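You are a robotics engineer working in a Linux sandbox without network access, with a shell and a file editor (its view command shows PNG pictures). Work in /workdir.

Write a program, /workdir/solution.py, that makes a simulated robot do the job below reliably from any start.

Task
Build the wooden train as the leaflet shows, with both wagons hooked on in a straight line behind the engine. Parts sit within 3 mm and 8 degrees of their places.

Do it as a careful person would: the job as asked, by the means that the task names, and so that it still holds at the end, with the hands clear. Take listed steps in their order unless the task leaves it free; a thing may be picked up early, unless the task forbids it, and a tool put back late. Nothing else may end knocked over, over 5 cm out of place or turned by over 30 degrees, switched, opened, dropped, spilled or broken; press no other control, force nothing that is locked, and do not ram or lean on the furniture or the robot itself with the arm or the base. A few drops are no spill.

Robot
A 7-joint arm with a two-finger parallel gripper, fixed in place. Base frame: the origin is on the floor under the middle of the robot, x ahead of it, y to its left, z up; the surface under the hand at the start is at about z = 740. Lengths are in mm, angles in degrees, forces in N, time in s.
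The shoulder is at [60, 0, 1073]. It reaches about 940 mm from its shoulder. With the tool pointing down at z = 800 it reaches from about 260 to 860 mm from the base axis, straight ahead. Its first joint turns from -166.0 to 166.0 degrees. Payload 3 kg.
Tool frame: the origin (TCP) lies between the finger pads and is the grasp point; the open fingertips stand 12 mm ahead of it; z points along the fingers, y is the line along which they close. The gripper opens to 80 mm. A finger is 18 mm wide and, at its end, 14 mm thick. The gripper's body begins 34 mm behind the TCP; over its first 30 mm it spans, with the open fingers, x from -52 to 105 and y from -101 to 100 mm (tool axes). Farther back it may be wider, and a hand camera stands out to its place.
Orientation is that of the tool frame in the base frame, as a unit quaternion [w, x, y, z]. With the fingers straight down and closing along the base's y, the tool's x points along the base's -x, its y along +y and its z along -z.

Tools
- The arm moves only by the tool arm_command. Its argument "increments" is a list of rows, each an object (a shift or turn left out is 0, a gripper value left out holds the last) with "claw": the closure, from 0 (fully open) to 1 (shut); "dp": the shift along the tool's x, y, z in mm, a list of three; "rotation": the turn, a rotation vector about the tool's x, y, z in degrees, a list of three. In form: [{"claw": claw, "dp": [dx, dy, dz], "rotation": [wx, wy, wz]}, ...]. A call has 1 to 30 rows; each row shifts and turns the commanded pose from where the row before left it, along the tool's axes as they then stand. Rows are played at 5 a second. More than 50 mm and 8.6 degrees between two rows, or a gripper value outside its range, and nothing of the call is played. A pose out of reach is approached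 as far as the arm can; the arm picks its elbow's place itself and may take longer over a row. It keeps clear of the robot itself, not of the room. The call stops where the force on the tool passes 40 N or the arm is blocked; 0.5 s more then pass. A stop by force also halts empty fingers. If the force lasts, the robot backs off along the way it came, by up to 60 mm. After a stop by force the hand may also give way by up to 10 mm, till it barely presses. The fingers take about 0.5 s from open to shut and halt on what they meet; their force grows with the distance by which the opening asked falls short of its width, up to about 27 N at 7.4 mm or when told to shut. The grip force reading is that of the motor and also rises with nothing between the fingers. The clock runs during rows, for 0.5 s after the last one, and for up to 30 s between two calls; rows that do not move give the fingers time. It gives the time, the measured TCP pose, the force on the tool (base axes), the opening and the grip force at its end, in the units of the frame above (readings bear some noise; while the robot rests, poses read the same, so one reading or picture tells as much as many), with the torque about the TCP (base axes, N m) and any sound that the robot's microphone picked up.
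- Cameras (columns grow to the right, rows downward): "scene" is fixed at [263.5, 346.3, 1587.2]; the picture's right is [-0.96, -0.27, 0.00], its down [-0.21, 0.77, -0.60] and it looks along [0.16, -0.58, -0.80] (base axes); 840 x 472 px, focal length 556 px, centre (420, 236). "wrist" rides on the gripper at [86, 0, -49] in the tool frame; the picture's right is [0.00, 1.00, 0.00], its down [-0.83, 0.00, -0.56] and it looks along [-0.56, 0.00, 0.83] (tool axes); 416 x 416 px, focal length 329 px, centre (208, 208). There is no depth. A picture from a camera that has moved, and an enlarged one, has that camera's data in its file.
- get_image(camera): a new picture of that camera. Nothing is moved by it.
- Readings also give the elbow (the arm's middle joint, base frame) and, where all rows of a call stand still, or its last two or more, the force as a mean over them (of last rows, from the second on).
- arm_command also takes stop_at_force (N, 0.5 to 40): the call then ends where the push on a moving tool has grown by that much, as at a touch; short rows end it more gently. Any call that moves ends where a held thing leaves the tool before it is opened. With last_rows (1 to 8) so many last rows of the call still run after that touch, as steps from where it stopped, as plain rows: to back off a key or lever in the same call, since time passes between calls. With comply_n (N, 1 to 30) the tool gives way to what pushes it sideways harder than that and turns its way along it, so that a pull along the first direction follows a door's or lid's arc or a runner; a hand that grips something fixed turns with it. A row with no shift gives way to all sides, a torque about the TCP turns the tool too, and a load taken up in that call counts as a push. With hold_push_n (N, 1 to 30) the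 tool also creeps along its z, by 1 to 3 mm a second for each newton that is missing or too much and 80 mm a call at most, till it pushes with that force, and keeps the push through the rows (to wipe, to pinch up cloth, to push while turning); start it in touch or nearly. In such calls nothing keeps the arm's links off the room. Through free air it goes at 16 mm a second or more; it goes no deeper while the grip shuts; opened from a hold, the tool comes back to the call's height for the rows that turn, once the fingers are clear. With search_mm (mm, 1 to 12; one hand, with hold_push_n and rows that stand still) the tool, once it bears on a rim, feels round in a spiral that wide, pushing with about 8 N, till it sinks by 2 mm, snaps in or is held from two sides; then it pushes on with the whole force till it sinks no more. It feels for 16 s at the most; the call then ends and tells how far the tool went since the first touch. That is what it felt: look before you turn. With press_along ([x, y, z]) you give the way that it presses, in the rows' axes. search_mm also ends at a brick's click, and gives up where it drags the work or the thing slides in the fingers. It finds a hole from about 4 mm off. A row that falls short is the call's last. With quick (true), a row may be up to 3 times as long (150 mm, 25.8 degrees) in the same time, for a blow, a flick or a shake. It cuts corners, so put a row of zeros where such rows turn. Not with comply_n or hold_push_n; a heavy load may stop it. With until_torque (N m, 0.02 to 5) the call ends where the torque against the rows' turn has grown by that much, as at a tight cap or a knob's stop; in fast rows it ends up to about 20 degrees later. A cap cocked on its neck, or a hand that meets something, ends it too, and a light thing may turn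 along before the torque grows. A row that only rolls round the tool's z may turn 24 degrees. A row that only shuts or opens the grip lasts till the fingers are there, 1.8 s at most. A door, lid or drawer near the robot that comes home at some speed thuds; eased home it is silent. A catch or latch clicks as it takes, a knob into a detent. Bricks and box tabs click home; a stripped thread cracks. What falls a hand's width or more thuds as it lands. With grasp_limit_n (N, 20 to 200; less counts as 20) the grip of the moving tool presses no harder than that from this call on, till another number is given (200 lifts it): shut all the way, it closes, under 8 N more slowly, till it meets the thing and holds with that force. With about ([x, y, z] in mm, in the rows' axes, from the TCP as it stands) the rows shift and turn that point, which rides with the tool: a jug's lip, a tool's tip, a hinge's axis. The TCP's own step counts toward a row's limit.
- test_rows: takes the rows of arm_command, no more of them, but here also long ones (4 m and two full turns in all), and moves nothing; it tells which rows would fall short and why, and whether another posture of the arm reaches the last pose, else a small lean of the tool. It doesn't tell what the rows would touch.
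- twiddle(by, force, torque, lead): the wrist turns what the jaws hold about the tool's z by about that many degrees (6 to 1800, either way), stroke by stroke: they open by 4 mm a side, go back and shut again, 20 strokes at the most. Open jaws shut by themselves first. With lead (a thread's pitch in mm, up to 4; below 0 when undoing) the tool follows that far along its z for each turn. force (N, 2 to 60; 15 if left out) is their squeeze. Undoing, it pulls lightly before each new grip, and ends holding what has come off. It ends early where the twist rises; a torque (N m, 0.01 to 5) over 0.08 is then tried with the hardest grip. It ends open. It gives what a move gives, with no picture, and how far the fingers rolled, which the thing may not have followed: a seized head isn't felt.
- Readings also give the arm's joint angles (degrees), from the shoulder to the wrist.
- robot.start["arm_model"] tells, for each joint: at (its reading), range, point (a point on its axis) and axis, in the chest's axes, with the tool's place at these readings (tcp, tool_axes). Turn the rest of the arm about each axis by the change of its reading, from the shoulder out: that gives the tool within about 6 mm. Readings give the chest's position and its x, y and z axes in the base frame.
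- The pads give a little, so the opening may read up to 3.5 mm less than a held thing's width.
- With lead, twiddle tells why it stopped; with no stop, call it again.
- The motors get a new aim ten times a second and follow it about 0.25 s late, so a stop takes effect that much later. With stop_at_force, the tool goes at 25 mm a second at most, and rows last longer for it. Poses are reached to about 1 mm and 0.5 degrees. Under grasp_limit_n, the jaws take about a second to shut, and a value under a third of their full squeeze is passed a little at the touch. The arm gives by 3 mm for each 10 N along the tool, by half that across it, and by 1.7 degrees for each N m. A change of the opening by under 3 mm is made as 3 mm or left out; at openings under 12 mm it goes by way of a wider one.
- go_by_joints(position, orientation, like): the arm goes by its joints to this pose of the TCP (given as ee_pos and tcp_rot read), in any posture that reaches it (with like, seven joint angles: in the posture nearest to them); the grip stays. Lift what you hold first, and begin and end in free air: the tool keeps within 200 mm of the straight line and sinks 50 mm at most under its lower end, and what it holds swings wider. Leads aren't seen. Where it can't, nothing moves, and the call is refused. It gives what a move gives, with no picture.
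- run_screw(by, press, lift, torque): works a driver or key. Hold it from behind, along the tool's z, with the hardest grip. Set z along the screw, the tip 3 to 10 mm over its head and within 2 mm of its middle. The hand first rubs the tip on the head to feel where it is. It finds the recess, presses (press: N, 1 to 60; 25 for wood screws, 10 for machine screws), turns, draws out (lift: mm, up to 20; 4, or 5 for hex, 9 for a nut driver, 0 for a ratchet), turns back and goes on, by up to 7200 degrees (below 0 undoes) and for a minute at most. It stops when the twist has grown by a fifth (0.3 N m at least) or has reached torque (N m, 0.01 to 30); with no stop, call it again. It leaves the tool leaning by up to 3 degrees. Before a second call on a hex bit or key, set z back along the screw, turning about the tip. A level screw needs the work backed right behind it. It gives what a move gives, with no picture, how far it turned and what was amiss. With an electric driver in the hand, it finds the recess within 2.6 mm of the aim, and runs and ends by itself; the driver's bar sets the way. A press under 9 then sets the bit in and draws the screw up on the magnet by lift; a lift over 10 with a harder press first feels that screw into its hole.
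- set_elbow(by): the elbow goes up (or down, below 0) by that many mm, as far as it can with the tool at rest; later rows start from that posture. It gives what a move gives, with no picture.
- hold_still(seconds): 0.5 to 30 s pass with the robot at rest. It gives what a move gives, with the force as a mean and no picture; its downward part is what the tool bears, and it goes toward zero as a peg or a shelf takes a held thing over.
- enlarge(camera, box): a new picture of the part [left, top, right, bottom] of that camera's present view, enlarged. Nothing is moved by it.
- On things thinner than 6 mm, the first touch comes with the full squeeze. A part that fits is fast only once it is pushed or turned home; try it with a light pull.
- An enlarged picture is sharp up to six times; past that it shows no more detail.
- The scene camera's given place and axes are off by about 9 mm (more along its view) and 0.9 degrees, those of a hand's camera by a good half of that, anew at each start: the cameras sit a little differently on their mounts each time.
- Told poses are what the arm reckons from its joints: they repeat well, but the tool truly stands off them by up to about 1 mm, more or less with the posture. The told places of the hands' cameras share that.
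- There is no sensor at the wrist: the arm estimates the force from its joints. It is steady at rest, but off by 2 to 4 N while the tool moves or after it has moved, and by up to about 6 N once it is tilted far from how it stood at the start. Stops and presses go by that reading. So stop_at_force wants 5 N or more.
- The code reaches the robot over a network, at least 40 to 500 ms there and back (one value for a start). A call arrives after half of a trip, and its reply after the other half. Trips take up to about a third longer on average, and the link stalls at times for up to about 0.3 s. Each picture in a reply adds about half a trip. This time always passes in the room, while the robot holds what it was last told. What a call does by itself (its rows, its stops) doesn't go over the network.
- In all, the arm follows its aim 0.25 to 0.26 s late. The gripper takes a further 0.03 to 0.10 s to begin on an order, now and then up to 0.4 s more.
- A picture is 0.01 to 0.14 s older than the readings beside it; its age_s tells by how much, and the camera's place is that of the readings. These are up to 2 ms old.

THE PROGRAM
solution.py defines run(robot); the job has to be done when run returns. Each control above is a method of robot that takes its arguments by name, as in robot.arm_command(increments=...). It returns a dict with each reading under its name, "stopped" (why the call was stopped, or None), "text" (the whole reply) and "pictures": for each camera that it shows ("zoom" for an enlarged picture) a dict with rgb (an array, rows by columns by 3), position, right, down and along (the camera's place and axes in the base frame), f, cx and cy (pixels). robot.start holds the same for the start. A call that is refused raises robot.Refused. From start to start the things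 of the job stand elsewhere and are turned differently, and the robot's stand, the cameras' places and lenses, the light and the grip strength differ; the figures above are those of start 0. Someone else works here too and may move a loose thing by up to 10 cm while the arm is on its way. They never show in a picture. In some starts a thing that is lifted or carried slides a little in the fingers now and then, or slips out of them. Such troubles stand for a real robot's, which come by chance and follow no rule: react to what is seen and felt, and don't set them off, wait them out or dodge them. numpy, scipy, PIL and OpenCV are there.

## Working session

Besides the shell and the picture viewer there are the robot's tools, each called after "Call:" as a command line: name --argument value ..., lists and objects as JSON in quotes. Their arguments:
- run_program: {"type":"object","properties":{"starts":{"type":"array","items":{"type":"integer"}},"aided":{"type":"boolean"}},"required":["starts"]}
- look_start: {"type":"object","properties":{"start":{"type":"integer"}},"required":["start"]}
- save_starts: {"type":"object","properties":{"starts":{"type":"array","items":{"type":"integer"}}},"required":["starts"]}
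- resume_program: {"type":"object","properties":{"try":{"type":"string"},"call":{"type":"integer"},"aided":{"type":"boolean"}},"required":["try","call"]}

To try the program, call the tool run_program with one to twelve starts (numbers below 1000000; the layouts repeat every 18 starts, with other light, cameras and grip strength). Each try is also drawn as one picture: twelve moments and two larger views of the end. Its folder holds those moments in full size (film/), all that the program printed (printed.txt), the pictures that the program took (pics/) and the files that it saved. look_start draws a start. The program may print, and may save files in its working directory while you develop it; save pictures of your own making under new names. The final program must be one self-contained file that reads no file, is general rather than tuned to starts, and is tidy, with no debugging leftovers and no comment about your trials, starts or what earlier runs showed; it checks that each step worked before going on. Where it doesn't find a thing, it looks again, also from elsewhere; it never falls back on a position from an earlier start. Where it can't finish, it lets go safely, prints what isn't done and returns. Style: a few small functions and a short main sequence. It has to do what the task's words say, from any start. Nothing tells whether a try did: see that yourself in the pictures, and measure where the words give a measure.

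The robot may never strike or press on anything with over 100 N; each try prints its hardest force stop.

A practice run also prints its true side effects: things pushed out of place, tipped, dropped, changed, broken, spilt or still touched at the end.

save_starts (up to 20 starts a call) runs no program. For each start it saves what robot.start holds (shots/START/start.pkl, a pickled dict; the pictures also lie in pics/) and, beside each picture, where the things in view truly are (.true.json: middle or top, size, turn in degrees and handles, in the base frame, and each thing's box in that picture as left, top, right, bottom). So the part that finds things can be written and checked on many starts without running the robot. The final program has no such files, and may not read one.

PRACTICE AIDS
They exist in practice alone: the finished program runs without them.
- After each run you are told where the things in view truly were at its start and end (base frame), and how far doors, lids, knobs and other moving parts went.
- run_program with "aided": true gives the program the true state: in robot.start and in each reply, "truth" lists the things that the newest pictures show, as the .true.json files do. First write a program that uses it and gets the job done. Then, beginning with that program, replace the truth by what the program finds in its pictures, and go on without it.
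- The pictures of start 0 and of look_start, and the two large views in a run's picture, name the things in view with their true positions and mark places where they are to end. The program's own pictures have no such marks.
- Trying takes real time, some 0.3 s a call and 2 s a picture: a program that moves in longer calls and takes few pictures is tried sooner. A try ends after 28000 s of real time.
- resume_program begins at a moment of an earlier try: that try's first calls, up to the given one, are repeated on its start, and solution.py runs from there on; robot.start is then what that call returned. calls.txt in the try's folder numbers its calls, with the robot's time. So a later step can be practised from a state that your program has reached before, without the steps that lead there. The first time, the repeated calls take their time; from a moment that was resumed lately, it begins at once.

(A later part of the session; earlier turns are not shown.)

```bash
cd /workdir; cat src/60_eyes.py
```

```text
# ---------------------------------------------------------------- keeping track of things

class Hand:
    """The arm with its camera and what it holds, moving among the things of a layout."""

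    def __init__(self, robot):
        self.arm, self.layout = Arm(robot), Layout()
        self.sample = robot.start['pictures']['wrist']
        self.mount = inv(self.arm.tool) @ View(self.sample).told
        self.correction, self.tint = np.eye(4), None
        self.held, self.anchor, self.unsure = None, None, False
        overview = View(robot.start['pictures']['scene'])
        self.middle = polar(overview.ground(overview.centre))[0]

    @property
    def hold(self):
        """The held thing's pose in the tool frame."""
        return inv(self.held.grasp.tool)

    def view(self, picture, width):
        view = View(picture, self.correction, tint=self.tint)
        view.tool = view.told @ inv(self.mount)
        view.cover = [(hand_shape(round(width)), view.tool)]
        if self.held:
            self.measure_hold(view)
            view.cover.append(self.held.body)
        return view

    def look(self):
        return self.view(self.arm.picture(), self.arm.width)

    def take(self, thing, grasp):
        """Shut the fingers on a thing."""
        self.arm.jaws(0)
        width = self.arm.width
        if not 4 < width < grasp.width + 6:
            self.arm.jaws(grasp.opening)
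            raise Trouble(f'the fingers missed the {thing.name}')
        self.held, self.anchor, self.unsure = thing, inv(self.arm.tool) @ thing.pose, False
        self.anchor[1, 3] = inv(grasp.tool)[1, 3] + grasp.aside
        width = grasp.width if width > grasp.width - 5 else width
        thing.grasp, thing.perched = Grasp(inv(self.anchor), width, play=grasp.play), False

    @property
    def dropped(self):
        return self.held and self.arm.width < 0.6 * self.held.grasp.width

    def measure_hold(self, view):
        """Measure how the held thing sits in the fingers: as it was taken, unless it has slid."""
        held, blockers = self.held, self.layout.bodies()
        if self.dropped:
            raise Trouble(f'the {held.name} has left the fingers')
        held.pose = view.tool @ self.hold
        shown, bare = (visible_edges(*held.body, view, bodies)[1] for bodies in (blockers, []))
        if shown < (0.6 if held.shape.radius > 30 else 0.9) * bare:
            return
        axes = spin(z=heading(spin(z=-90) @ view.tool @ spin(z=90)))

        def attempt(x, z, turn, spread):
            start = shift(*axes[:3, :3] @ (x, 0, z)) @ view.tool @ spin(y=turn) @ self.anchor
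            T, support, _ = fit(held.shape, start, [view], blockers, spread, axes,
                                (4, 3, 2, 1.5, 1, 0.7, 0.7))
            return support - 0.002 * (abs(x) + abs(z) + abs(turn)), T

        support, T = attempt(0, 0, 0, (0.1, 1, 0.5, 0.3, 0.3, 1))
        moved = max(differ(view.tool @ self.anchor, T)) > 2
        if support < 0.7 or moved:
            slid, there = max((attempt(*start, (0.3, 1, 3, 0.5, 4, 1)) for start in
                               product((0, 6, -6), (0, -6, -12), (0, 10, -10))), key=lambda a: a[0])
            if slid > 0.5 and (slid > support + 0.08 or moved):
                support, T, self.anchor = slid, there, inv(view.tool) @ there
        self.unsure = support < 0.5
        if not self.unsure:
            held.pose, held.grasp.tool = T, inv(T) @ view.tool

    def let_go(self):
        """Open the fingers; they stay close round a part that may rock, till it has settled."""
        if any(self.held.kind.rocks):
            self.arm.jaws(self.held.grasp.width + 7, rest=8)
        self.arm.jaws(self.held.grasp.opening)
        self.held.grasp = self.held = None

    def boxes(self):
        """The hand and what it holds."""
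        boxes = hand_boxes(max(self.arm.width, self.arm.opening))
        return np.vstack([boxes, bounds(self.held.shape, self.hold)]) if self.held else boxes

    def fits(self, T, least):
        clear = room(cloud(self.layout.bodies()), T, self.boxes(), least).min() >= least
        return clear and np.isfinite(strain(T))

    def check(self, stopped):
        if stopped:
            raise Trouble(f'the arm stopped: {stopped}')

    def travel(self, T):
        way = route(self.arm.aim, T, cloud(self.layout.bodies()), self.boxes())
        self.check(self.arm.follow(way, rest=1))
        if self.arm.adrift or abs(self.arm.reply['joint angles'][2]) > 25:
            self.check(self.arm.jump(T))

    def close_in(self, T):
        """Go to a pose near by: straight if that is free, else across first and then down."""
        start, level = self.arm.aim, raised(T, self.arm.aim[2, 3] - T[2, 3])
        direct = line(start, T, 25)
        free = level[2, 3] < T[2, 3] + 30 or all(self.fits(step, 5) for step in direct[:-2])
        way = direct if free else line(start, level) + line(level, T, 25)
        self.check(self.arm.follow(way, rest=1))

    def rise(self, height):
        """Go straight up till the hand and what it holds are that high above the table."""
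        start = self.arm.aim
        end = aloft(start, start[2, 3] + TABLE + height - lowest(start, self.boxes()))
        if end[2, 3] > start[2, 3] + 5:
            self.check(self.arm.move(end, 20))

    def viewpoint(self, point, distance, roll, lean):
        """The tool pose from which the camera looks at a point, leaning about the fingers' line."""
        T = hand_pose(*polar(point), point[2], roll) @ spin(y=lean)
        return T @ shift(*-apply(self.mount, (0, 0, distance)))

    def sight(self, thing, T):
        """The share of a thing's edges that the camera would see with the tool at T."""
        view = View(self.sample, cover=[(hand_shape(round(self.arm.width)), T)])
        view.pose = T @ self.mount @ self.correction
        view.cover += [(self.held.shape, T @ self.hold)] if self.held else []
        return visible_edges(*thing.body, view, self.layout.bodies(thing))[1]

    def vantage(self, thing, T):
        """A free tool pose not far over T from which a thing shows well."""
        forward, toward = (unit(v * (1, 1, 0)) for v in (-T[:3, 0], thing.pose[:3, 3] - T[:3, 3]))
        offsets = [35 * forward, 0 * forward, 70 * forward] + [d * toward for d in (60, 110, 160)]
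        offsets += [130 * toward + aside * np.cross(UP, toward) for aside in (-80, 80)]
        stands = [raised(shift(*offset) @ T, rise) for rise in (65, 110) for offset in offsets]
        merits = [min(self.sight(thing, stand), 0.6) - differ(stand, T)[0] / 1500 - 0.002 * i
                  if self.fits(stand, 15) else -9 for i, stand in enumerate(stands)]
        return stands[np.argmax(merits)]

    def look_at(self, point, count, stands):
        """Views of a point from the first few free ones of the stands (roll, lean, distance)."""
        views = []
        for roll, lean, distance in stands:
            T = self.viewpoint(point, distance, roll, lean)
            if len(views) < count and lowest(T, self.boxes()) > TABLE + 100 and self.fits(T, 25):
                with suppress(NoWay):
                    self.travel(T)
                    views.append(self.look())
        return views

    def locate(self, thing, views):
        """Measure where a thing is, near to where it was."""
        blockers = self.layout.bodies(thing)
        if thing.perched:
            score, T = presence(thing, thing.pose, views, blockers, (1, 1, 0.5, 1, 1, 1))
        else:
            score, T = standing(thing, views, blockers)
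        if score is not None and score < 0.52:
            self.layout.lose(thing)
            raise Trouble(f'the {thing.name} is not where it was')
        thing.pose = T

    def glimpse(self, thing, view):
        """Refine the pose of a thing of which only a corner shows."""
        T, support, _ = fit(*thing.body, [view], self.layout.bodies(thing), flat(1, 0.3),
                            reaches=(3, 2, 1.5, 1))
        if support > 0.7:
            thing.pose = T

    def watch(self, view):
        """See that no loose thing has come to stand near the hand. Black may be a shadow."""
        layout = self.layout
        colours = {thing.kind.colour for thing in layout.things if thing.loose} - {'black'}
        for place in strangers(view, colours, layout.bodies()) if colours else ():
            if (norm(place[:2] - view.tool[:2, 3]) < 170 and layout.outside(place[None, :2])[0] < 0
                    and norm(cloud(layout.fixtures)[:, :2] - place[:2], axis=1).min() > 25):
                raise Trouble('something is in the way')

    def seats(self, carrier):
        """For each part of a vehicle: the part, its seat, and the bodies that may hide it."""
        bodies = self.layout.bodies(carrier) + [(carrier.kind.shape, carrier.pose)]
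        return [(part, carrier.pose @ seat,
                 bodies + [(p.shape, carrier.pose @ s) for p, s in carrier.load if p is not part])
                for part, seat in carrier.load]

    def in_order(self, carrier, view):
        """Does the view leave no doubt about those parts of a vehicle that it shows?"""
        scores = [at_home(part, seat, [view], others) for part, seat, others in self.seats(carrier)]
        return all(score is None or score > 0.6 for score in scores)

    def inspect(self, carrier):
        """Measure a vehicle from several sides, and see that its parts sit in their seats."""
        side = heading(carrier.pose) - polar(carrier.pose[:3, 3])[0] + 90
        rolls = sorted(((side + turn + 135) % 360 - 135 for turn in (0, 180, 50, 230, -50, 130)),
                       key=lambda roll: abs(np.sin(np.radians(roll - side))))
        views = self.look_at(apply(carrier.pose, (0, 0, 50)), 3,
                             [(roll, lean, 210) for lean in (0, 25) for roll in rolls])
        self.locate(carrier, views or [self.look()])
        self.layout.unchecked.remove(carrier)
        for part, seat, others in self.seats(carrier):
            T = whereabouts(part, seat, views, others)
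            if T is not seat:
                print(f'Trouble: the {part.name} is not in its seat.')
                self.layout.detach(part, carrier)
                if T is not None:
                    self.layout.found(part, T, perched=True)
        for step in self.layout.kinks():
            wagon = self.layout.placed[step]
            if not wagon.load:
                self.layout.placed.pop(step).loose = True
                raise Trouble(f'the {wagon.name} is out of line')

    def lean(self, part, seat, blockers):
        """A part's lean toward its seat's y and its pose, measured in an enlarged picture."""
        view, middle = View(self.sample), apply(seat, part.shape.centre + 5 * UP)
        view.pose = self.arm.tool @ self.mount @ self.correction
        half = int(27 * view.scale(middle))
        at = view.project(middle).clip(half, view.size - half).astype(int)
        picture = self.arm.enlargement(np.r_[at - half, at + half].tolist())
        view = View(picture, self.correction, [(hand_shape(round(self.arm.width)), self.arm.tool)])
        fits = [fit(part.shape, T, [view], blockers, (1, 1, 0.3, 10, 0.3, 0.1), seat,
                    (2.5, 2, 1.5, 1, 0.7, 0.5, 0.4, 0.3)) for T in rocked(part, seat)]
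        T, support, _ = max(fits, key=lambda entry: entry[1])
        if support < 0.3 or not seated(part, T, seat):
            self.layout.doubt(*self.layout.named('engine'))
            raise Trouble(f'the {part.name} does not show in its seat')
        return -twist(inv(seat) @ T)[3], T

    def sweep(self, span):
        """Pictures of the table from high up, in two arcs round the base."""
        side, pictures = (1 if polar(self.arm.aim[:3, 3])[0] < self.middle else -1), []
        for radius, lean, step, way in ((400, -30, 25, side), (620, -14, 15, -side)):
            for azimuth in np.linspace(-span, span, 1 + round(2 * span / step)):
                T = hand_pose(self.middle + way * azimuth, radius, 1060, 0, lean)
                if self.arm.aim[2, 3] < 1000:
                    self.travel(T)
                else:
                    self.check(self.arm.jump(T))
                pictures.append((self.arm.picture(), self.arm.width))
        if self.tint is None:
            self.tint = commonest_tint([picture for picture, _ in pictures])
        return [self.view(*entry) for entry in pictures]

    def calibrate(self, engine, survey):
        """Look at the engine from all sides to learn where the camera truly sits on the hand."""
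        fixtures, views, poses = self.layout.fixtures, [], []
        for stand in ((-80, 0, 200), (-20, 25, 260), (40, 0, 160), (100, -15, 220), (170, 15, 200),
                      (0, -10, 170), (70, 25, 200), (-60, 20, 170), (20, 15, 200), (130, 25, 240)):
            for view in self.look_at(apply(engine.pose, (0, 0, 40)), len(views) < 5, [stand]):
                rough = [T for T in guesses(engine, np.eye(4), view, open_pixels(view, fixtures))
                         if max(differ(T, engine.pose)) < 30]
                fits = [fit(engine.shape, T, [view], [], (5, 5, 3, 1, 1, 4), reaches=ROUGH)
                        for T in rough + [engine.pose]]
                T, support, _ = max(fits, key=lambda entry: entry[1])
                if support > 0.7:
                    views, poses = views + [view], poses + [T]
        if len(views) < 3:
            raise Trouble('the engine does not show from close by')
        T, correction, miss = reconcile(engine.shape, poses, views)
        if miss > 4:
            raise Trouble('the views of the engine disagree')
        engine.pose, self.correction = calibrate(engine.shape, T, correction, views, fixtures)
        for view in survey:
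            view.pose = view.told @ self.correction
        return views

    def spot(self, thing, views, rests, hints=()):
        """Note where a missing thing is, if the views show it."""
        found = find(thing, views, self.layout.bodies(), rests, hints)
        if found and found[0][0] > 0.55:
            self.layout.found(thing, found[0][1])
        return thing not in self.layout.missing

    def close_up(self, thing, place):
        stands = [(roll, lean, 170 + thing.shape.radius + back)
                  for back, lean, roll in product((0, 100), (5, 25, -15), (0, 90, -80, 170))]
        return self.look_at(place, 3, stands) or [self.look()]

    def search(self, thing, views):
        """Look from close by at the places where the views seem to show a missing thing."""
        rests = thing.kind.rests
        leads = [T for score, T in find(thing, views, self.layout.bodies(), rests) if score > 0.45]
        for _ in range(2):
            if leads:
                place = apply(leads[0], thing.shape.centre)
                if self.spot(thing, self.close_up(thing, place), rests, leads[:1]):
                    return
                leads = [T for T in leads if norm(apply(T, thing.shape.centre) - place) > 40]

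    def search_anyhow(self, thing, views):
        """Look for a missing part that lies on other things, or in an unusual way."""
        layout, blockers = self.layout, self.layout.bodies()
        places = np.vstack([cloud([t.body for t in layout.things if not t.grasp]) + 11 * UP,
                            np.insert(layout.grid(-60), 2, TABLE + 20, 1)])
        peak = colour_peak(thing.kind.colour, places, views, blockers)
        near = np.vstack([places[norm(places - peak, axis=1) < 40], peak])
        fits = askew(thing, near, self.close_up(thing, peak), blockers)
        score, T = max(fits, key=lambda entry: entry[0], default=(0, None))
        if score > 0.62:
            layout.found(thing, T, perched=True)

    def survey(self, span):
        """Find the leaflet and the parts."""
        self.layout = layout = Layout()
        views = self.sweep(span)
        layout.fixtures.append((leaflet(), find_leaflet(leaflet(), views)))
        if not self.spot(layout.missing[0], views, [np.eye(4)]):
            raise Trouble('cannot find the engine')
        views += self.calibrate(layout.things[0], views)
        stand = find_leaflet(leaflet(), views)
        layout.fixtures[-1] = leaflet(5), stand
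        for thing in list(layout.missing):
            self.spot(thing, views, [np.eye(4)])
        corners = apply(stand, [(0, -210, 0), (0, 210, 0)])
        points = np.vstack([cloud([thing.body for thing in layout.things]), corners])
        layout.area = ConvexHull(points[:, :2])

    def review(self, point):
        """Look round a point, and then farther afield, till every part is accounted for."""
        layout, views = self.layout, []
        for span in (0, 45, 75):
            views += self.sweep(span) if span else self.look_at(point, 3, (
                (0, 15, 340), (70, 20, 340), (-70, 20, 340), (0, 0, 340), (140, 30, 340)))
            for thing in [t for t in layout.things if t is not self.held]:
                blockers = layout.bodies(thing)
                frees = [open_pixels(view, blockers) for view in views]
                score, shown = likeness(thing.kind.colour, *thing.body, views, frees, blockers)
                if thing.perched or shown > 0.5 and score < 0.55:
                    layout.lose(thing)
            for thing in list(layout.missing):
                self.search(thing, views)
            for thing in [t for t in layout.missing if span and t.kind.grips and not t.load]:
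                self.search_anyhow(thing, views)
            if not any(thing.kind.grips for thing in layout.missing):
                return
        raise Trouble(f'cannot find: {", ".join(thing.name for thing in layout.missing)}')
```

```bash
cd /workdir; cat src/35_find.py
```

```text
# ---------------------------------------------------------------- finding things by colour

def open_pixels(view, blockers):
    """Where neither the hand nor one of the blockers is in the picture."""
    hidden = cv2.dilate(view.paint(view.cover), np.ones((7, 7))) | view.paint(blockers)
    return cv2.dilate(hidden, np.ones((3, 3))) == 0


def window(view, shape, T, spare):
    """Corner and size of a square of the picture round a thing, with `spare` mm to each side."""
    middle = apply(T, shape.centre)
    half = int(min(1.2 * (shape.radius + spare) * view.scale(middle), view.size.max())) + 4
    return view.project(middle).round().astype(int) - half, 2 * half


def crop(image, corner, size):
    """A square of an image, zero where it lies outside."""
    matrix = np.float32(np.c_[np.eye(2), -corner])
    return cv2.warpAffine(image.astype(np.float32), matrix, (size, size))


def overlap(colour, shape, T, view, free):
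    """How well a thing's outline and colours match the picture, and how much of it shows."""
    corner, size = window(view, shape, T, 5)
    if np.any(corner > view.size) or np.any(corner + size < 0):
        return 0.0, 0.0
    painted, free = view.paint([(shape, T)], (size, size), corner), crop(free, corner, size) > 0
    own = crop(view.colours[COLOURS.index(colour)], corner, size)
    depth = cv2.distanceTransform(np.uint8(painted == 0), cv2.DIST_L2, 3)
    halo = (depth > 2) & (depth < 3 + 0.3 * np.count_nonzero(painted) ** 0.5) & free
    hits, area = 0.0, 0
    for number in np.setdiff1d(painted, (0, UNKNOWN)):
        patch = (painted == number) & free
        hits += crop(view.colours[number], corner, size)[patch].sum()
        area += patch.sum()
    shows = np.count_nonzero(painted[free]) / max(np.count_nonzero(painted), 1)
    return hits / max(area + own[halo].sum(), 1), shows


def presence(part, T, views, blockers, spread=(2, 2, 2, 6, 6, 1)):
    """How well a part's colour and edges show near a pose (0 to 1; None if hidden), and where."""
    shape, scores = part.shape, []
    views = [view for view in views if in_sight(shape.skin, shape, T, view, blockers)[1] > 0.2]
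    T = fit(shape, T, views, blockers, spread, reaches=(4, 3, 2, 1.5, 1.2, 1))[0]
    for view in views:
        shown = in_sight(shape.skin, shape, T, view, blockers)[0]
        columns, rows = view.project(apply(T, shape.skin[shown])).round().astype(int).T
        colour = view.colours[shape.paint[shown], rows, columns]
        support = fit(shape, T, [view], blockers, (0.1,) * 6, reaches=(1.2,))[1]
        scores.append((colour.sum() / (len(colour) + 1) + support) / 2)
    return np.mean(scores) if scores else None, T


def seated(part, T, seat):
    """Is the pose T that of a part in its seat, with the play that it has there?"""
    away = norm(apply(T, part.shape.centre) - apply(seat, part.shape.centre))
    return away < 3.5 and between(T[:3, 2], seat[:3, 2]) < 12


def rocked(part, seat):
    """The poses that a part can have in its seat, upright or leaning to a side."""
    return [seat @ pose((0, 0, 7), (lean, 0, 0)) @ shift(z=-7) for lean in part.kind.rocks]


def at_home(part, seat, views, blockers):
    """How well a part shows in its seat; None if it is hidden."""
    spread = 0.5, 0.5, 0.2, 1, 1, 0.5
    fits = [presence(part, T, views, blockers, spread) for T in rocked(part, seat)]
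    scores = [score * seated(part, T, seat) for score, T in fits if score is not None]
    return max(scores, default=None)


def unexplained(view, number, blockers):
    """How well each pixel matches a colour, where neither the hand nor a blocker has it."""
    known = cv2.dilate(view.paint(view.cover + blockers, only=number), np.ones((5, 5)))
    return view.colours[number] * (known == 0)


def colour_peak(colour, places, views, blockers):
    """The point by one of the places where the views show most of an unexplained colour."""
    maps = [cv2.GaussianBlur(unexplained(view, COLOURS.index(colour), blockers), (0, 0),
                             min(6 * view.scale(places.mean(0)), 15)) for view in views]
    for _ in range(2):
        merit = 0
        for view, spare in zip(views, maps):
            columns, rows = view.project(places).clip(0, view.size - 1).astype(int).T
            merit += spare[rows, columns] * view.inside(view.project(places))
        peak = places[merit.argmax()]
        places = peak + np.array(list(product(range(-12, 13, 2), repeat=3)))
    return peak


def tumbled(shape, place, views, blockers, count=500):
    """Rough poses near a place that put a shape's colours on those of the views, the best first.

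    They come from many random poses, each of which climbs by ever smaller random steps.
    """
    random = np.random.default_rng(0)
    sample = random.choice(len(shape.skin), 200)
    points = (shape.skin[sample] - shape.centre).astype(np.float32)
    numbers, layers = np.unique(shape.paint[sample], return_inverse=True)
    maps = []
    for view in views:
        own = np.stack([unexplained(view, number, blockers) for number in numbers])
        vague = np.maximum(own.max(0) / 2, 0.3 * ~open_pixels(view, blockers))
        maps.append(np.stack([cv2.GaussianBlur(np.float32(layer), (0, 0), 2 * view.scale(place))
                              for layer in np.maximum(own, vague)]))

    def merits(middles, turns):
        spots = points @ np.float32(turns.transpose(0, 2, 1)) + np.float32(middles[:, None])
        total = -np.maximum(0, TABLE - spots[..., 2].min(1)) / 20
        for view, spare in zip(views, maps):
            pixels = view.project(spots)
            columns, rows = pixels.clip(0, view.size - 1).astype(int).T
            spread = (pixels - pixels.mean(1, keepdims=True)) / view.scale(place) / shape.radius
            area = np.sqrt(np.linalg.det(spread.transpose(0, 2, 1) @ spread)) / len(points)
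            total += 5 * area * (2 * spare[layers[:, None], rows, columns].mean(0) - 1)
        return total

    middles = place + random.normal(0, shape.radius / 5, (count, 3))
    turns = Rotation.from_quat(random.normal(size=(count, 4))).as_matrix()
    best = merits(middles, turns)
    for size in np.geomspace(0.4, 0.02, 120):
        there = middles + random.normal(0, size * shape.radius / 3, (count, 3))
        turned = Rotation.from_rotvec(random.normal(0, size, (count, 3))).as_matrix() @ turns
        merit = merits(there, turned)
        up = merit > best
        best[up], middles[up], turns[up] = merit[up], there[up], turned[up]
    given = []
    for i in np.argsort(-best):
        T = pose(middles[i], Rotation.from_matrix(turns[i]).as_rotvec(degrees=True))
        if all(max(differ(T, other)) > 15 for other in given):
            given.append(T)
            yield T @ shift(*-shape.centre)


def askew(part, places, views, blockers):
    """Scores and poses of a part that lies anyhow by one of the places."""
    shape, peak = part.shape, colour_peak(part.kind.colour, places, views, blockers)
    if part.kind.turn:
        starts = islice(tumbled(shape, peak, views, blockers), 12)
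    else:
        body = shape.skin[shape.paint == COLOURS.index(part.kind.colour)]
        middle = (body.min(0) + body.max(0)) / 2
        starts = [pose(peak, (0, 0, azimuth)) @ spin(y=tilt) @ shift(*-middle)
                  for tilt, azimuth in product((25, 60, 90, 120, 155), range(0, 360, 45))]
    for start in starts:
        score, T = presence(part, start, views, blockers, (2, 2, 2, 8, 8, 8))
        if not part.kind.turn:
            azimuth = np.degrees(np.arctan2(T[1, 2], T[0, 2]))
            T = pose(T[:3, 3], (0, 0, azimuth)) @ spin(y=between(T[:3, 2], UP))
        if score is not None:
            yield score, part.kind.righted(T)


def whereabouts(part, seat, views, blockers):
    """The seat if a part is in it, its pose if it is perched above that, and else None."""
    score = at_home(part, seat, views, blockers)
    if score is None or score > 0.7:
        return seat
    leans = [(0, 0)] + [(24 * x, 24 * y) for x, y, _ in circle(1, n=8)]
    fits = [presence(part, seat @ pose((0, 0, rise), (*lean, 0)), views, blockers)
            for rise, lean in product((5, 12), leans)]
    if part.kind.turn == 0 or score < 0.55:
        fits += askew(part, apply(seat, part.shape.skin + 8 * UP), views, blockers)
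    score, T = max(((score + 0.08, seat) if seated(part, T, seat) else (score, T)
                    for score, T in [(score, seat)] + fits if score is not None),
                   key=lambda entry: entry[0])
    return T if score > 0.5 else None


def strangers(view, colours, blockers):
    """Places on the table where the view shows a thing of these colours that is no blocker."""
    free = cv2.erode(np.uint8(open_pixels(view, blockers)), np.ones((21, 21)))
    painted = view.colours[[COLOURS.index(colour) for colour in colours]].max(0) > 0.8
    solid = cv2.morphologyEx(painted * free, cv2.MORPH_OPEN, np.ones((9, 9)))
    _, _, stats, middles = cv2.connectedComponentsWithStats(solid)
    places, areas = view.ground(middles[1:], TABLE + 10), stats[1:, cv2.CC_STAT_AREA]
    return [place for place, area in zip(places, areas) if area > 150 * view.scale(place) ** 2]


def guesses(thing, rest, view, free):
    """Rough poses of a thing on the blobs of its colours; `rest` is the way it lies."""
    paints = [thing.kind.colour] + [part.kind.colour for part, _ in thing.load[::-1]]
    mains, numbers = ([COLOURS.index(colour) for colour in dict.fromkeys(colours)][:4]
                      for colours in (paints, paints + thing.shape.colours))
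    own = np.uint8(view.colours[mains].max(0) * free > 0.5)
    if thing.load:
        own = cv2.morphologyEx(own, cv2.MORPH_CLOSE, np.ones((5, 5)))
    solid = cv2.morphologyEx(own, cv2.MORPH_OPEN, np.ones((4, 4)))
    _, _, stats, middles = cv2.connectedComponentsWithStats(solid)
    centre, turn = apply(rest, thing.shape.centre), thing.kind.turn if rest[2, 2] > 0.9 else 360
    for area, middle in zip(stats[1:, cv2.CC_STAT_AREA], middles[1:]):
        foot = view.ground(middle, TABLE + centre[2]) - (0, 0, centre[2])
        poses = [pose(foot, (0, 0, yaw)) @ shift(*-centre[:2]) @ rest
                 for yaw in range(0, max(turn, 1), 4 if thing.shape.radius > 50 else 10)]
        corner, size = window(view, thing.shape, poses[0], 0)
        expected = np.isin(view.paint([(thing.shape, poses[0])], (size, size), corner), mains).sum()
        if not 0.2 * expected < area < 4 * expected or polar(foot)[1] > 940:
            continue
        slack, zoom, found = size // 4, min(1, 120 / size), []
        maps = [crop((2 * view.colours[number] - 1) * free, corner - slack, size + 2 * slack)
                for number in numbers]
        patch = cv2.resize(np.dstack(maps), None, fx=zoom, fy=zoom, interpolation=cv2.INTER_AREA)
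        for T in poses:
            painted = view.paint([(thing.shape, T)], (round(size * zoom),) * 2, corner, zoom)
            template = np.float32(painted[..., None] == numbers)
            _, merit, _, at = cv2.minMaxLoc(cv2.matchTemplate(patch, template, cv2.TM_CCORR))
            there = view.ground(middle + np.array(at) / zoom - slack, TABLE + centre[2]) - foot
            found.append((merit / zoom ** 2, shift(*there[:2]) @ T))
        best = int(np.argmax([merit for merit, _ in found]))
        for i in (best, best - len(found) // 2) if turn == 360 else (best,):
            if found[i][0] > 0.25 * expected:
                yield found[i][1]


def likeness(colour, shape, T, views, frees, blockers):
    """How well edges and colours agree with a pose (0 to 1), and how many views' worth show it."""
    total, shown = 0.0, 1e-6
    for view, free in zip(views, frees):
        if overlap(colour, shape, T, view, free)[1] > 0.3:
            near, support, _ = fit(shape, T, [view], blockers, flat(2, 1), reaches=(4, 2.5, 1.2))
            match, shows = overlap(colour, shape, near, view, free)
            total, shown = total + shows ** 2 * (match + support) / 2, shown + shows ** 2
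    return total / shown, shown


def flat(slide, turn):
    """The spread of a thing that rests on the table."""
    return slide, slide, 0.01, 0.01, 0.01, turn


def find(thing, views, blockers, rests=(np.eye(4),), hints=()):
    """Poses at which a thing shows in the views, with their likeness, the best first."""
    frees, found = [open_pixels(view, blockers) for view in views], []
    for view, free in zip(views, frees):
        for T in chain(*[guesses(thing, rest, view, free) for rest in rests], hints):
            if any(score > 0.75 and norm(twist(inv(T) @ other)) < 20 for score, other in found):
                continue
            T, support, _ = fit(thing.shape, T, [view], blockers, flat(5, 6), reaches=ROUGH)
            if support > 0.5 and overlap(thing.kind.colour, thing.shape, T, view, free)[0] > 0.3:
                score, shown = likeness(thing.kind.colour, thing.shape, T, views, frees, blockers)
                found.append((score * min(1, 0.5 + shown), T))
    return sorted(found, key=lambda entry: -entry[0])


def standing(thing, views, blockers):
    """Score and pose of a thing on the table, near to where it was; a vehicle may have rolled."""
    free, starts = open_pixels(views[-1], blockers), [thing.kind.grounded(thing.pose)]
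    if thing.kind.turn == 360:
        starts += [starts[0] @ shift(x) for x in (5, -5, 10, -10, 15, -15)]
        starts += [starts[0] @ spin(z=180)] * thing.loose
    best = 0.0, thing.pose
    for start in starts:
        T, support, _ = fit(thing.shape, start, views, blockers, (3, 3, 0.5, 0.1, 0.1, 3),
                            reaches=(5, 4, 2.5, 1.5, 1, 0.7))
        match = overlap(thing.kind.colour, thing.shape, T, views[-1], free)[0]
        if support > 0.4 and match > 0.2 and (support + match) / 2 > best[0] + 0.005:
            best = (support + match) / 2, T
        if support > 0.85 and match > 0.8:
            break
    return best


def coupled(T, seat):
    """Is T the pose of a wagon that has its eye on the pin, and stands in line?"""
    return norm(apply(T, EYE) - apply(seat, EYE)) < 5 and differ(T, seat)[1] < 5


def hooked(wagon, seat, views, blockers):
    """Does a wagon stand level in its seat, rather than with its eye on top of the pin?"""
    propped = wagon.pose @ pose((37, 0, 17), (0, 7, 0)) @ shift(-37, 0, -17)
    level, tilted = (fit(wagon.shape, T, views, blockers, (2, 2, 0.5, 0.1, 0.5, 1))[1]
                     for T in (wagon.pose, propped))
    return level > tilted and coupled(wagon.pose, seat)


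def find_leaflet(shape, views):
    """The pose at which the sheet's foot and sides best part white from other colours."""
    inner = [(15, y, 0) for y in np.linspace(-190, 190, 11)]
    outer = [(-15, y, 0) for _, y, _ in inner]
    for side, up in product((-1, 1), (30, 70, 110, 150, 190)):
        inner, outer = inner + [(up, side * 197, 0)], outer + [(up, side * 225, 0)]
    probes = apply(spin(y=-60), inner + outer)
    offsets, heights = probes[:, :2] @ (1, 1j), TABLE + probes[:, 2].clip(min=0)
    whites = [cv2.blur(view.colours[COLOURS.index('white')], (9, 9)) for view in views]
    for view, white in zip(views, whites):
        white[~open_pixels(view, [])] = np.nan
    azimuths = np.median([polar(view.eye)[0] for view in views]) + np.arange(-50, 51, 2.5)
    grid = np.array(list(product(azimuths, range(450, 950, 20), range(-60, 61, 5))))
    for _ in range(2):
        places = SHOULDER[0] + grid[:, 1] * np.exp(1j * np.radians(grid[:, 0]))
        headings = grid[:, 0] + grid[:, 2]
        plan = places[:, None] + np.exp(1j * np.radians(headings[:, None])) * offsets
        points, merit = np.dstack([plan.real, plan.imag, np.broadcast_to(heights, plan.shape)]), 0
        for view, white in zip(views, whites):
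            pixels = view.project(points).astype(np.float32)
            seen = cv2.remap(white, pixels, None, cv2.INTER_NEAREST, borderValue=np.nan)
            merit += np.nansum(seen[:, :len(inner)] - seen[:, len(inner):] - 0.3, 1)
        best = merit.argmax()
        T = pose((places[best].real, places[best].imag, TABLE), (0, 0, headings[best]))
        grid = grid[best] + np.array(list(product(np.linspace(-1, 1, 9), repeat=3))) * (2.5, 20, 5)
    return fit(shape, T, views, [], flat(10, 3), reaches=(12, 8, 5, 4))[0]


# ---------------------------------------------------------------- the camera's place on the hand

def reconcile(shape, poses, views):
    """The correction of the told camera pose under which a thing's poses in several views agree.

    Returns the common pose, the correction, and the greatest disagreement left, in pixels.
    """
    marks = shape.skin[::50]
    seen = [view.project(apply(T, marks)) for T, view in zip(poses, views)]

    def unpack(x):
        return levelled(poses[0]) @ pose((*x[:2], 0), (0, 0, x[2])), pose(x[3:6], x[6:])

    def misses(x):
        T, correction = unpack(x)
        for view in views:
            view.pose = view.told @ correction
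        return np.ravel([view.project(apply(T, marks)) - at for view, at in zip(views, seen)])

    result = least_squares(lambda x: np.r_[misses(x), x[3:] * (1, 1, 1, 5, 5, 5)], np.zeros(9),
                           loss='soft_l1')
    left = misses(result.x).reshape(len(views), -1)
    return *unpack(result.x), np.sqrt(np.mean(left ** 2, 1)).max()


def calibrate(shape, T, correction, views, blockers):
    """Fit a thing's pose on the table and the camera's correction to the edges in all views."""
    for reach in (5, 4, 3, 2, 1.5, 1, 0.7, 0.7):
        normal, right = np.diag(1 / np.square(flat(5, 5) + (5, 5, 5, 1, 1, 1))), np.zeros(12)
        for view in views:
            chosen, _ = visible_edges(shape, T, view, blockers)
            pixels = max(2.0, reach * view.scale(T[:3, 3]))
            points, offset, strength, slope = match_edges(shape, T, view, chosen, pixels)
            rows = np.c_[motion_rows(points, slope, T), -motion_rows(points, slope, view.pose)]
            weight = strength / (1 + (2.5 * offset / pixels) ** 2) ** 2
            normal += rows.T @ (rows * weight[:, None])
            right += rows.T @ (weight * offset)
        change = np.linalg.solve(normal, right)
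        T = T @ pose(change[:3], change[3:6])
        correction = correction @ pose(change[6:9], change[9:])
        for view in views:
            view.pose = view.told @ correction
    return T, correction
```

```bash
cd /workdir; cat src/00_head.py src/20_parts.py src/25_steps.py src/40_arm.py
```

```text
"""Builds the wooden train of the leaflet.

Every part is a small geometric model that is found by its colour and then fitted to the edges
in the wrist camera's pictures. Grasps are planned against those models, the part's seat in the
fingers and its place on the train are measured before each insertion, and each step is looked
at before the next begins. Lengths are in mm, angles in degrees, poses are 4x4 matrices.
"""
from collections import namedtuple
from contextlib import suppress
from functools import lru_cache
from itertools import chain, islice, product

import cv2
import numpy as np
from numpy.linalg import inv, norm
from scipy.optimize import least_squares
from scipy.spatial import ConvexHull, cKDTree
from scipy.spatial.transform import Rotation

TABLE = 740.0
SHOULDER = np.array([60.0, 0.0, 1073.0])
UP = np.array([0.0, 0.0, 1.0])
COLOURS = ('table', 'red', 'orange', 'wood', 'yellow', 'green', 'teal', 'blue', 'white', 'black')


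class Trouble(Exception):
    """A step that did not work out."""


class NoWay(Trouble):
    """A pose that the hand cannot get to."""




def bounds(shape, T=np.eye(4)):
    """The box round a shape at the pose T."""
    corners = apply(T, np.vstack(shape.corners))
    return np.array([[corners.min(0), corners.max(0)]])


def landed(shape, T):
    """The pose T, raised or lowered till the shape's lowest corner is at height 0."""
    return raised(T, -bounds(shape, T)[0, 0, 2])


def peg(x, y, foot, top, radius=5.1):
    return 'wood', lathe([(radius, foot), (radius, top - 2.3), (radius - 1.8, top)], x, y, 16)


EYE = (-77, 0, 29.2)  # where a wagon is hooked on


def chassis(colour, eye):
    """Solids and rims of a vehicle; x points to its rear, z = 0 is the table."""
    solids, rims = [], []
    for x, side in product((-37, 37), (-1, 1)):
        for paint, profile in (('black', [(16.7, 27.2), (16.7, 35.0)]),
                               ('wood', [(5.0, 34.0), (5.0, 35.8)])):
            u, v, w = lathe(profile).T
            solids.append((paint, np.c_[u + x, side * w, v + 16.8]))
    solids += [('wood', box((56, 86.7), (-9.9, 9.9), (12, 18.5), 0.6)), peg(77, 0, 18.5, 36.5, 3.9)]
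    if eye:
        solids.append(('wood', box((-87.8, -56), (-11, 11), (22, 29.2))))
        rims.append((circle(5.1, *EYE), 1))
    return solids + [(colour, box((-57.8, 57.8), (-26, 26), (12, 30), 2.2))], rims


def vehicle(colour, load, sockets=(), eye=True):
    solids, rims = chassis(colour, eye)
    return Shape(solids + load, rims + list(sockets))


def drilled(colour, corners, holes, top, radius=5.6):
    """One solid with upright through holes; top(y) is the height of its upper face."""
    rims = []
    for x, y in holes:
        upper = circle(radius, x, y)
        upper[:, 2] = top(upper[:, 1])
        rims += [(upper, 1), (circle(radius, x, y), -1)]
    return Shape([(colour, corners)], rims)


def block(colour, length, width, height, holes):
    corners = box((-length / 2, length / 2), (-width / 2, width / 2), (0, height))
    return drilled(colour, corners, holes, lambda y: height)


def extrude(ys, zs, length):
    return np.vstack([np.c_[np.full(len(ys), x), ys, zs] for x in (-length / 2, length / 2)])


def boiler():
    a = np.radians(np.linspace(-145, 145, 27))
    return drilled('red', extrude(22 * np.sin(a), 18 + 22 * np.cos(a), 69.6), [(-17, 0), (17, 0)],
                   lambda y: 18 + np.sqrt(22 ** 2 - y ** 2), 5.4)


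def roof():
    def top(y):
        return 14.9 - 4.9 * (y / 26.6) ** 2
    ys = np.linspace(-26.6, 26.6, 9)
    corners = extrude(np.r_[ys, -26.6, 26.6], np.r_[top(ys), 0, 0], 41.6)
    return drilled('black', corners, [(0, -12), (0, 12)], top, 5.7)


def ring(colour):
    corners = lathe([(15.6, 0), (17.1, 1.5), (17.1, 20.5), (15.6, 22)])
    return drilled(colour, corners, [(0, 0)], lambda y: 22, 5.5)


def turned(colour, *profiles, dowel=False):
    foot = [('wood', lathe([(3.8, 0), (5, 1.5), (5, 14)], n=16))] if dowel else []
    return Shape(foot + [(colour, lathe(profile)) for profile in profiles])


def leaflet(margin=0):
    """The A3 sheet on its stand; x points from the middle of its foot to behind it."""
    sheet = box((-margin, 297), (-210, 210), (-2, 1 + margin))
    return Shape([('white', apply(spin(y=-60), sheet))])


class Kind:
    """What is known of a sort of part.

    turn:  the least turn about its upright axis that leaves it the same (0 if it is round).
    grips: (point, azimuths of the hand, width, cost) for each way to hold it upright.
    falls: (turn, heights on its axis at which to hold it) for each other way it can rest.
    lean:  how far it may lean when it is let go, and still settle upright.
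    rocks: the leans to the side that it can have in its seat.
    entry: the turns from its seat's heading at which it is best put in, if not just any.
    """

    def __init__(self, colour, shape, turn, grips=(), falls=(), lean=14, rocks=(0,), entry=()):
        self.colour, self.shape, self.turn, self.grips = colour, shape, turn, grips
        self.falls, self.lean, self.rocks, self.entry = falls, lean, rocks, entry
        self.rests = [np.eye(4)] + [landed(shape, spin(*fall)) for fall, _ in falls]

    def rest(self, T):
        """The number of the rest that a pose is nearest to."""
        return int(np.argmax([rest[2, :3] @ T[2, :3] for rest in self.rests]))

    def righted(self, T):
        """The pose with its top upward, if the part is the same both ways up."""
        corners = np.vstack(self.shape.corners)
        flip = pose((0, 0, corners[:, 2].max()), OVER)
        same = cKDTree(corners).query(apply(flip, corners))[0].max() < 0.5
        return T @ flip if same and T[2, 2] < 0 else T

    def grounded(self, T):
        """The nearest pose that rests on the table."""
        rest = self.rests[self.rest(T)]
        return levelled(T @ inv(rest)) @ rest


ACROSS, ALONG, AROUND = (0, 180), (90, 270), tuple(range(0, 360, 15))
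ON_SIDE, ON_END, OVER = (90, 0, 0), (0, 90, 0), (180, 0, 0)
TILTS = (0, 12, -12, 24, -24, 35, -35, 45, -45, 53)


def grips(azimuths, width, heights, x=0.0, cost=0.0):
    """Grips at several heights, the first one preferred."""
    return [((x, 0, z), azimuths, width, cost + 2 * i) for i, z in enumerate(heights)]


def catalogue():
    two, three = [(-18.5, 0), (18.5, 0)], [(-37, 0), (0, 0), (37, 0)]
    as_block = (180, grips(ACROSS, 40, (16, 20, 25)) + grips(ALONG, 72, (16,), cost=25),
                [(ON_SIDE, [11]), (ON_END, [11])])
    as_ring = 0, grips(AROUND, 34, (16, 20, 25)), [(ON_END, [11])]
    engine = vehicle('green', [peg(-36.5, 0, 30, 50.3), peg(-2.5, 0, 30, 50.3),
                               peg(37, -12, 30, 83.2), peg(37, 12, 30, 83.2)], eye=False)
    goods = vehicle('blue', [peg(x, y, 30, 85) for x, y in three])
    milk = vehicle('red', [('red', box((-55.8, 55.8), (-22, 22), (30, 41.8)))],
                   [(circle(13.7, x, y, 41.8, 40), 1) for x, y in three])
    churn = turned('white', [(11.2, 0), (13.1, 1.9), (13.1, 29.8), (7.7, 39)],
                   [(7.7, 39), (7.7, 42.8)], [(10.4, 42.8), (10.4, 46.3), (9.4, 47.3)])
    chimney = turned('black', [(9, 14), (9, 34.2)],
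                     [(9, 34.2), (11.9, 39), (11.9, 43), (11.3, 45.2)], dowel=True)
    dome = turned('yellow', [(11.1, 14), (11.1, 24.8), (8.4, 31.2), (4, 34)], dowel=True)
    return {
        'engine': Kind('green', engine, 360, grips(ACROSS, 34, (58, 68), x=37)),
        'goods wagon': Kind('blue', goods, 360, grips(AROUND, 10, (60, 68, 76))),
        'milk wagon': Kind('red', milk, 360, grips(ACROSS, 52, (24, 29))),
        'plank': Kind('green', block('green', 110, 40, 12, three), 180,
                      [((x, 0, 14), ACROSS, 40, abs(x) / 2) for x in (0, -25, 25)]),
        'boiler': Kind('red', boiler(), 180,
                       grips(ACROSS, 44, (23, 26)) + grips(ALONG, 70, (26,), cost=25),
                       [(ON_END, [18])] + [((x, 0, 0), [18]) for x in (59, 92, 124, 156, 180)]),
        'orange block': Kind('orange', block('orange', 72, 40, 22, two), *as_block),
        'teal block': Kind('teal', block('teal', 72, 40, 22, two), *as_block),
        'spare plank': Kind('wood', block('wood', 100, 40, 16, [(-28, 0), (28, 0)]), 180),
        'cab': Kind('yellow', block('yellow', 35.6, 49.6, 44, [(0, -12), (0, 12)]), 180,
                    grips(ACROSS, 50, (28, 36)) + grips(ALONG, 36, (28, 36), cost=5),
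                    [(ON_SIDE, [22, 32]), (ON_END, [22, 32])]),
        'roof': Kind('black', roof(), 180,
                     grips(ALONG, 42, (14,)) + grips(ACROSS, 54, (14,), cost=3),
                     [(ON_END, [7]), (OVER, [2])]),
        'white ring': Kind('white', ring('white'), *as_ring),
        'yellow ring': Kind('yellow', ring('yellow'), *as_ring),
        'churn': Kind('white', churn, 0, grips(AROUND, 26, (27, 32)), [(ON_END, [20, 27])]),
        'chimney': Kind('black', chimney, 0, grips(AROUND, 24, (37, 49.5)),
                        [((0, 83.4, 0), [39]), (OVER, [24])], 3, (0, 7, -7), ALONG),
        'dome': Kind('yellow', dome, 0, grips(AROUND, 22, (26,)),
                     [(ON_END, [21, 25, 29])] + [((0, tilt, 0), [19]) for tilt in (113, 151, 180)],
                     6, (0, 7, -7)),
        'lamp': Kind('orange', turned('orange', [(9.5, 0), (9.5, 32.4), (7.9, 34)]), 0,
                     grips(AROUND, 19, (25, 30, 34, 38)), [(ON_END, [20, 28])]),
    }


def hand_boxes(opening):
    """The hand as boxes (low corner, high corner) in the tool frame; the fingers come first."""
    boxes = []
    for side in (-1, 1):
        boxes.append([(-9, 9), side * (opening / 2 + np.array([0, 14])), (-12, 12)])
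        boxes.append([(-10.5, 10.5), side * (opening / 2 + np.array([6, 27])), (-34, -10)])
    boxes += [[(-22, 22), (-101, 101), (-58, -34)], [(-32, 32), (-104, 104), (-150, -58)],
              [(-53, -25), (-21, 21), (-90, -44)], [(70, 110), (-15, 15), (-80, -33)],
              [(25, 80), (-8, 8), (-105, -60)], [(-55, 55), (-55, 55), (-260, -105)]]
    return np.sort(np.array(boxes, float), axis=2).transpose(0, 2, 1)


@lru_cache(maxsize=None)
def hand_shape(opening, pieces=4):
    """The first few of those boxes as a shape."""
    return Shape([('black', box(*corners.T)) for corners in hand_boxes(opening)[:pieces]])


# The leaflet's steps: part, the vehicle that takes it, its seat there, and how far it slides on.
STEPS = (
    ('boiler', 'engine', (-19.5, 0, 30), 20.3),
    ('cab', 'engine', (37, 0, 30), 53.2),
    ('roof', 'engine', (37, 0, 74), 9.2),
    ('chimney', 'engine', (-36.5, 0, 56), 14),
    ('dome', 'engine', (-2.5, 0, 56), 14),
    ('goods wagon', 'engine', (154, 0, 0), 14.5),
    ('orange block', 'goods wagon', (-18.5, 0, 30), 55),
    ('white ring', 'goods wagon', (37, 0, 30), 55),
    ('yellow ring', 'goods wagon', (-37, 0, 52), 33),
    ('teal block', 'goods wagon', (18.5, 0, 52), 33),
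    ('plank', 'goods wagon', (0, 0, 74), 11),
    ('milk wagon', 'goods wagon', (154, 0, 0), 14.5),
    ('churn', 'milk wagon', (-37, 0, 30), 12),
    ('churn', 'milk wagon', (0, 0, 30), 12),
    ('churn', 'milk wagon', (37, 0, 30), 12),
    ('lamp', 'milk wagon', (77, 0, 18.5), 18),
)

# The parts that rock on the round boiler: the height at which a finger pushes them upright, and
# the lean at which the push ends.
ROCKERS = {'dome': (32, 5.0), 'chimney': (48, -2.0)}


# ---------------------------------------------------------------- the arm

FLANGE, LINK = 207.0, 88.0  # from the TCP back to the last joint, and from there to the wrist
ROW = 49.5, 8.5  # the most that one row may shift and turn
LEEWAY = 3.0  # how far a move under way may pass the limits that a plan has to keep


def polar(point):
    """Azimuth and distance of a point about the arm's first joint."""
    x, y = point[:2] - SHOULDER[:2]
    return np.degrees(np.arctan2(y, x)), np.hypot(x, y)


def hand_pose(azimuth, radius, z, roll=0.0, lean_out=0.0, lean_aside=0.0):
    """A tool pose in polar terms. At roll 0 the camera is on the side of the base."""
    leaning = pose((radius, 0, z), (lean_aside, -lean_out, 0))
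    return shift(*SHOULDER[:2]) @ spin(z=azimuth) @ leaning @ spin(z=roll) @ spin(y=180)


def hand_terms(T):
    """The inverse of hand_pose."""
    azimuth, radius = polar(T[:3, 3])
    local = spin(z=-azimuth) @ T @ spin(y=180)
    axis = np.cross((0, 0, 1), local[:3, 2])
    lean = unit(axis) * np.degrees(np.arctan2(norm(axis), local[2, 2]))
    roll = wrap(heading(spin(*-lean) @ local) - 45) + 45
    return np.array([azimuth, radius, T[2, 3], roll, -lean[1], lean[0]])


def posture(T):
    """Joint angles with the elbow on top, and the wrist's place as seen from the shoulder."""
    x, y, z = T[:3, :3].T
    flange = wrist = T[:3, 3] - FLANGE * z - SHOULDER
    upper, lower = 326.6, 392.8
    for _ in range(4):
        span, out = norm(wrist), unit(wrist * (1, 1, 0))
        rise = np.arcsin(wrist[2] / span)
        beta, gamma = (np.arccos(np.clip((a * a + span ** 2 - b * b) / (2 * a * span), -1, 1))
                       for a, b in ((upper, lower), (lower, upper)))
        pitch = rise - gamma - np.radians(12.1)
        forearm = np.cos(pitch) * out + np.sin(pitch) * UP
        under, left = np.sin(pitch) * out - np.cos(pitch) * UP, np.array([-out[1], out[0], 0])
        way = -1 if z @ under < -abs(z @ left) else 1
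        swivel = np.arctan2(way * z @ left, max(way * z @ under, 0.2 - abs(z @ left)))
        hinge = np.cos(swivel) * left - np.sin(swivel) * under
        turn = np.arctan2(-hinge @ x, hinge @ y)
        wrist = flange + LINK * (np.cos(turn) * x + np.sin(turn) * y)
    joints = np.degrees([np.arctan2(wrist[1], wrist[0]), -rise - beta, 0, beta + gamma, swivel,
                         way * np.arccos(forearm @ z), -turn]) + (0, 75.4, 0, 26.7, 0, 0, 0)
    joints[6] = wrap(joints[6] + 45) - 45
    return joints, wrist


def strain(T, leeway=0.0):
    """0 for an easy pose, rising toward the arm's limits, infinite beyond them."""
    joints, wrist = posture(T)
    span, roll, swivel = norm(wrist), abs(joints[6] + 45), abs(joints[4])
    if max(span - 718, joints[3] - 169, (swivel - 85) / 5, -20 - joints[5], roll - 158,
           (between(T[:3, 2], -UP) - 63.5) / 2) > leeway:
        return np.inf
    return sum(max(0, excess) for excess in (span - 685, joints[3] - 160, (swivel - 45) / 2,
                                             -joints[5], (roll - 120) / 5))


def paced(route, length, angle, speed):
    """Poses of route(0..1), one a row, with a soft start and end; speed is in mm a row."""
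    rows = max(length / speed, angle / min(7.5, speed / 3), 1)
    start = np.arange(1, int(min(2, rows / 2)) + 1)
    steps = np.r_[start, np.full(int(np.ceil(rows)) - len(start), len(start) + 1), start[::-1]]
    return [route(s) for s in np.cumsum(steps) / steps.sum()]


def line(a, b, speed=40):
    way, turn = np.split(twist(inv(a) @ b), 2)
    return paced(lambda s: a @ pose(s * way, s * turn), norm(way), norm(turn), speed)


def arc(a, b, speed=40):
    """Like line, but round the base, so that the wrist's roll stays within its range."""
    start, end = hand_terms(a), hand_terms(b)
    for terms, last_joint in ((start, posture(a)[0][6]), (end, posture(b)[0][6])):
        terms[3] = wrap(terms[3] + last_joint) - last_joint
    step = end - start
    length = norm([np.radians(step[0]) * max(start[1], start[1] + step[1]), step[1], step[2]])
    angle = norm([abs(step[0] + step[3]) + 0.3 * abs(step[0]), *step[4:]])
    return paced(lambda s: hand_pose(*(start + s * step)), length, 1.1 * angle, speed)


class Arm:
    """The robot's controls, in terms of tool poses; `aim` is the commanded pose."""

    def __init__(self, robot):
        self.robot, self.opening, self.adrift = robot, 80.0, False
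        self.read(robot.start)
        self.aim = self.tool

    def read(self, reply):
        w, x, y, z = reply['tcp_rot']
        self.tool = pose(reply['ee_pos'], Rotation.from_quat([x, y, z, w]).as_rotvec(degrees=True))
        self.reply, self.width = reply, reply['grip_width']
        return reply.get('stopped')

    def follow(self, poses, rest=0, **options):
        """Play the poses; returns why the arm stopped early, if it did."""
        poses = [T for a, b in zip([self.aim] + poses, poses)
                 for T in ([b] if np.all(np.less(differ(a, b), ROW)) else line(a, b))]
        pairs = list(zip([self.aim] + poses, poses))
        steps = [twist(inv(a) @ b) for a, b in pairs]
        rows = [{'dp': s[:3].tolist(), 'rotation': s[3:].tolist()} for s in steps] + [{}] * rest
        self.aim = poses[-1]
        for chunk in np.array_split(rows, -(-len(rows) // 30)):
            stopped = self.read(self.robot.arm_command(increments=list(chunk), **options))
            if stopped:
                way = [T for a, b in pairs for T in line(a, b, 0.3)]
                self.aim, self.adrift = min(way, key=lambda T: sum(differ(T, self.tool))), True
                return stopped
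        return None

    def catch_up(self, T):
        """Reckon from the pose T at which the tool rests, if that is not where it was sent."""
        if differ(self.aim, T)[0] > 1.6:
            self.aim, self.adrift = T, True

    def move(self, T, speed=40, rest=0, **options):
        return self.follow(line(self.aim, T, speed), rest, **options)

    def rub(self, way, force):
        """Go that way in touch with something, and keep pressing on it."""
        poses = [self.aim] * 3 + line(self.aim, shift(*way) @ self.aim, 4)
        stopped = self.follow(poses, hold_push_n=force)
        self.aim, self.adrift = self.tool, True
        return stopped

    def jump(self, T):
        """Go to a pose in free air by the joints, ending with the elbow on top."""
        x, y, z, w = Rotation.from_matrix(T[:3, :3]).as_quat().tolist()
        try:
            stopped = self.read(self.robot.go_by_joints(
                position=T[:3, 3].tolist(), orientation=[w, x, y, z], like=posture(T)[0].tolist()))
        except self.robot.Refused:
            return self.follow(arc(self.aim, T), rest=1)
        self.aim, self.adrift = self.tool if stopped else T, bool(stopped)
        return stopped

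    def jaws(self, opening, rest=0):
        self.opening = float(np.clip(opening, 0, 80))
        rows = [{'claw': 1 - self.opening / 80}] + [{}] * rest
        if self.read(self.robot.arm_command(increments=rows)):
            self.aim, self.adrift = self.tool, True

    def picture(self):
        return self.robot.get_image(camera='wrist')['pictures']['wrist']

    def enlargement(self, box):
        return self.robot.enlarge(camera='wrist', box=box)['pictures']['zoom']
```

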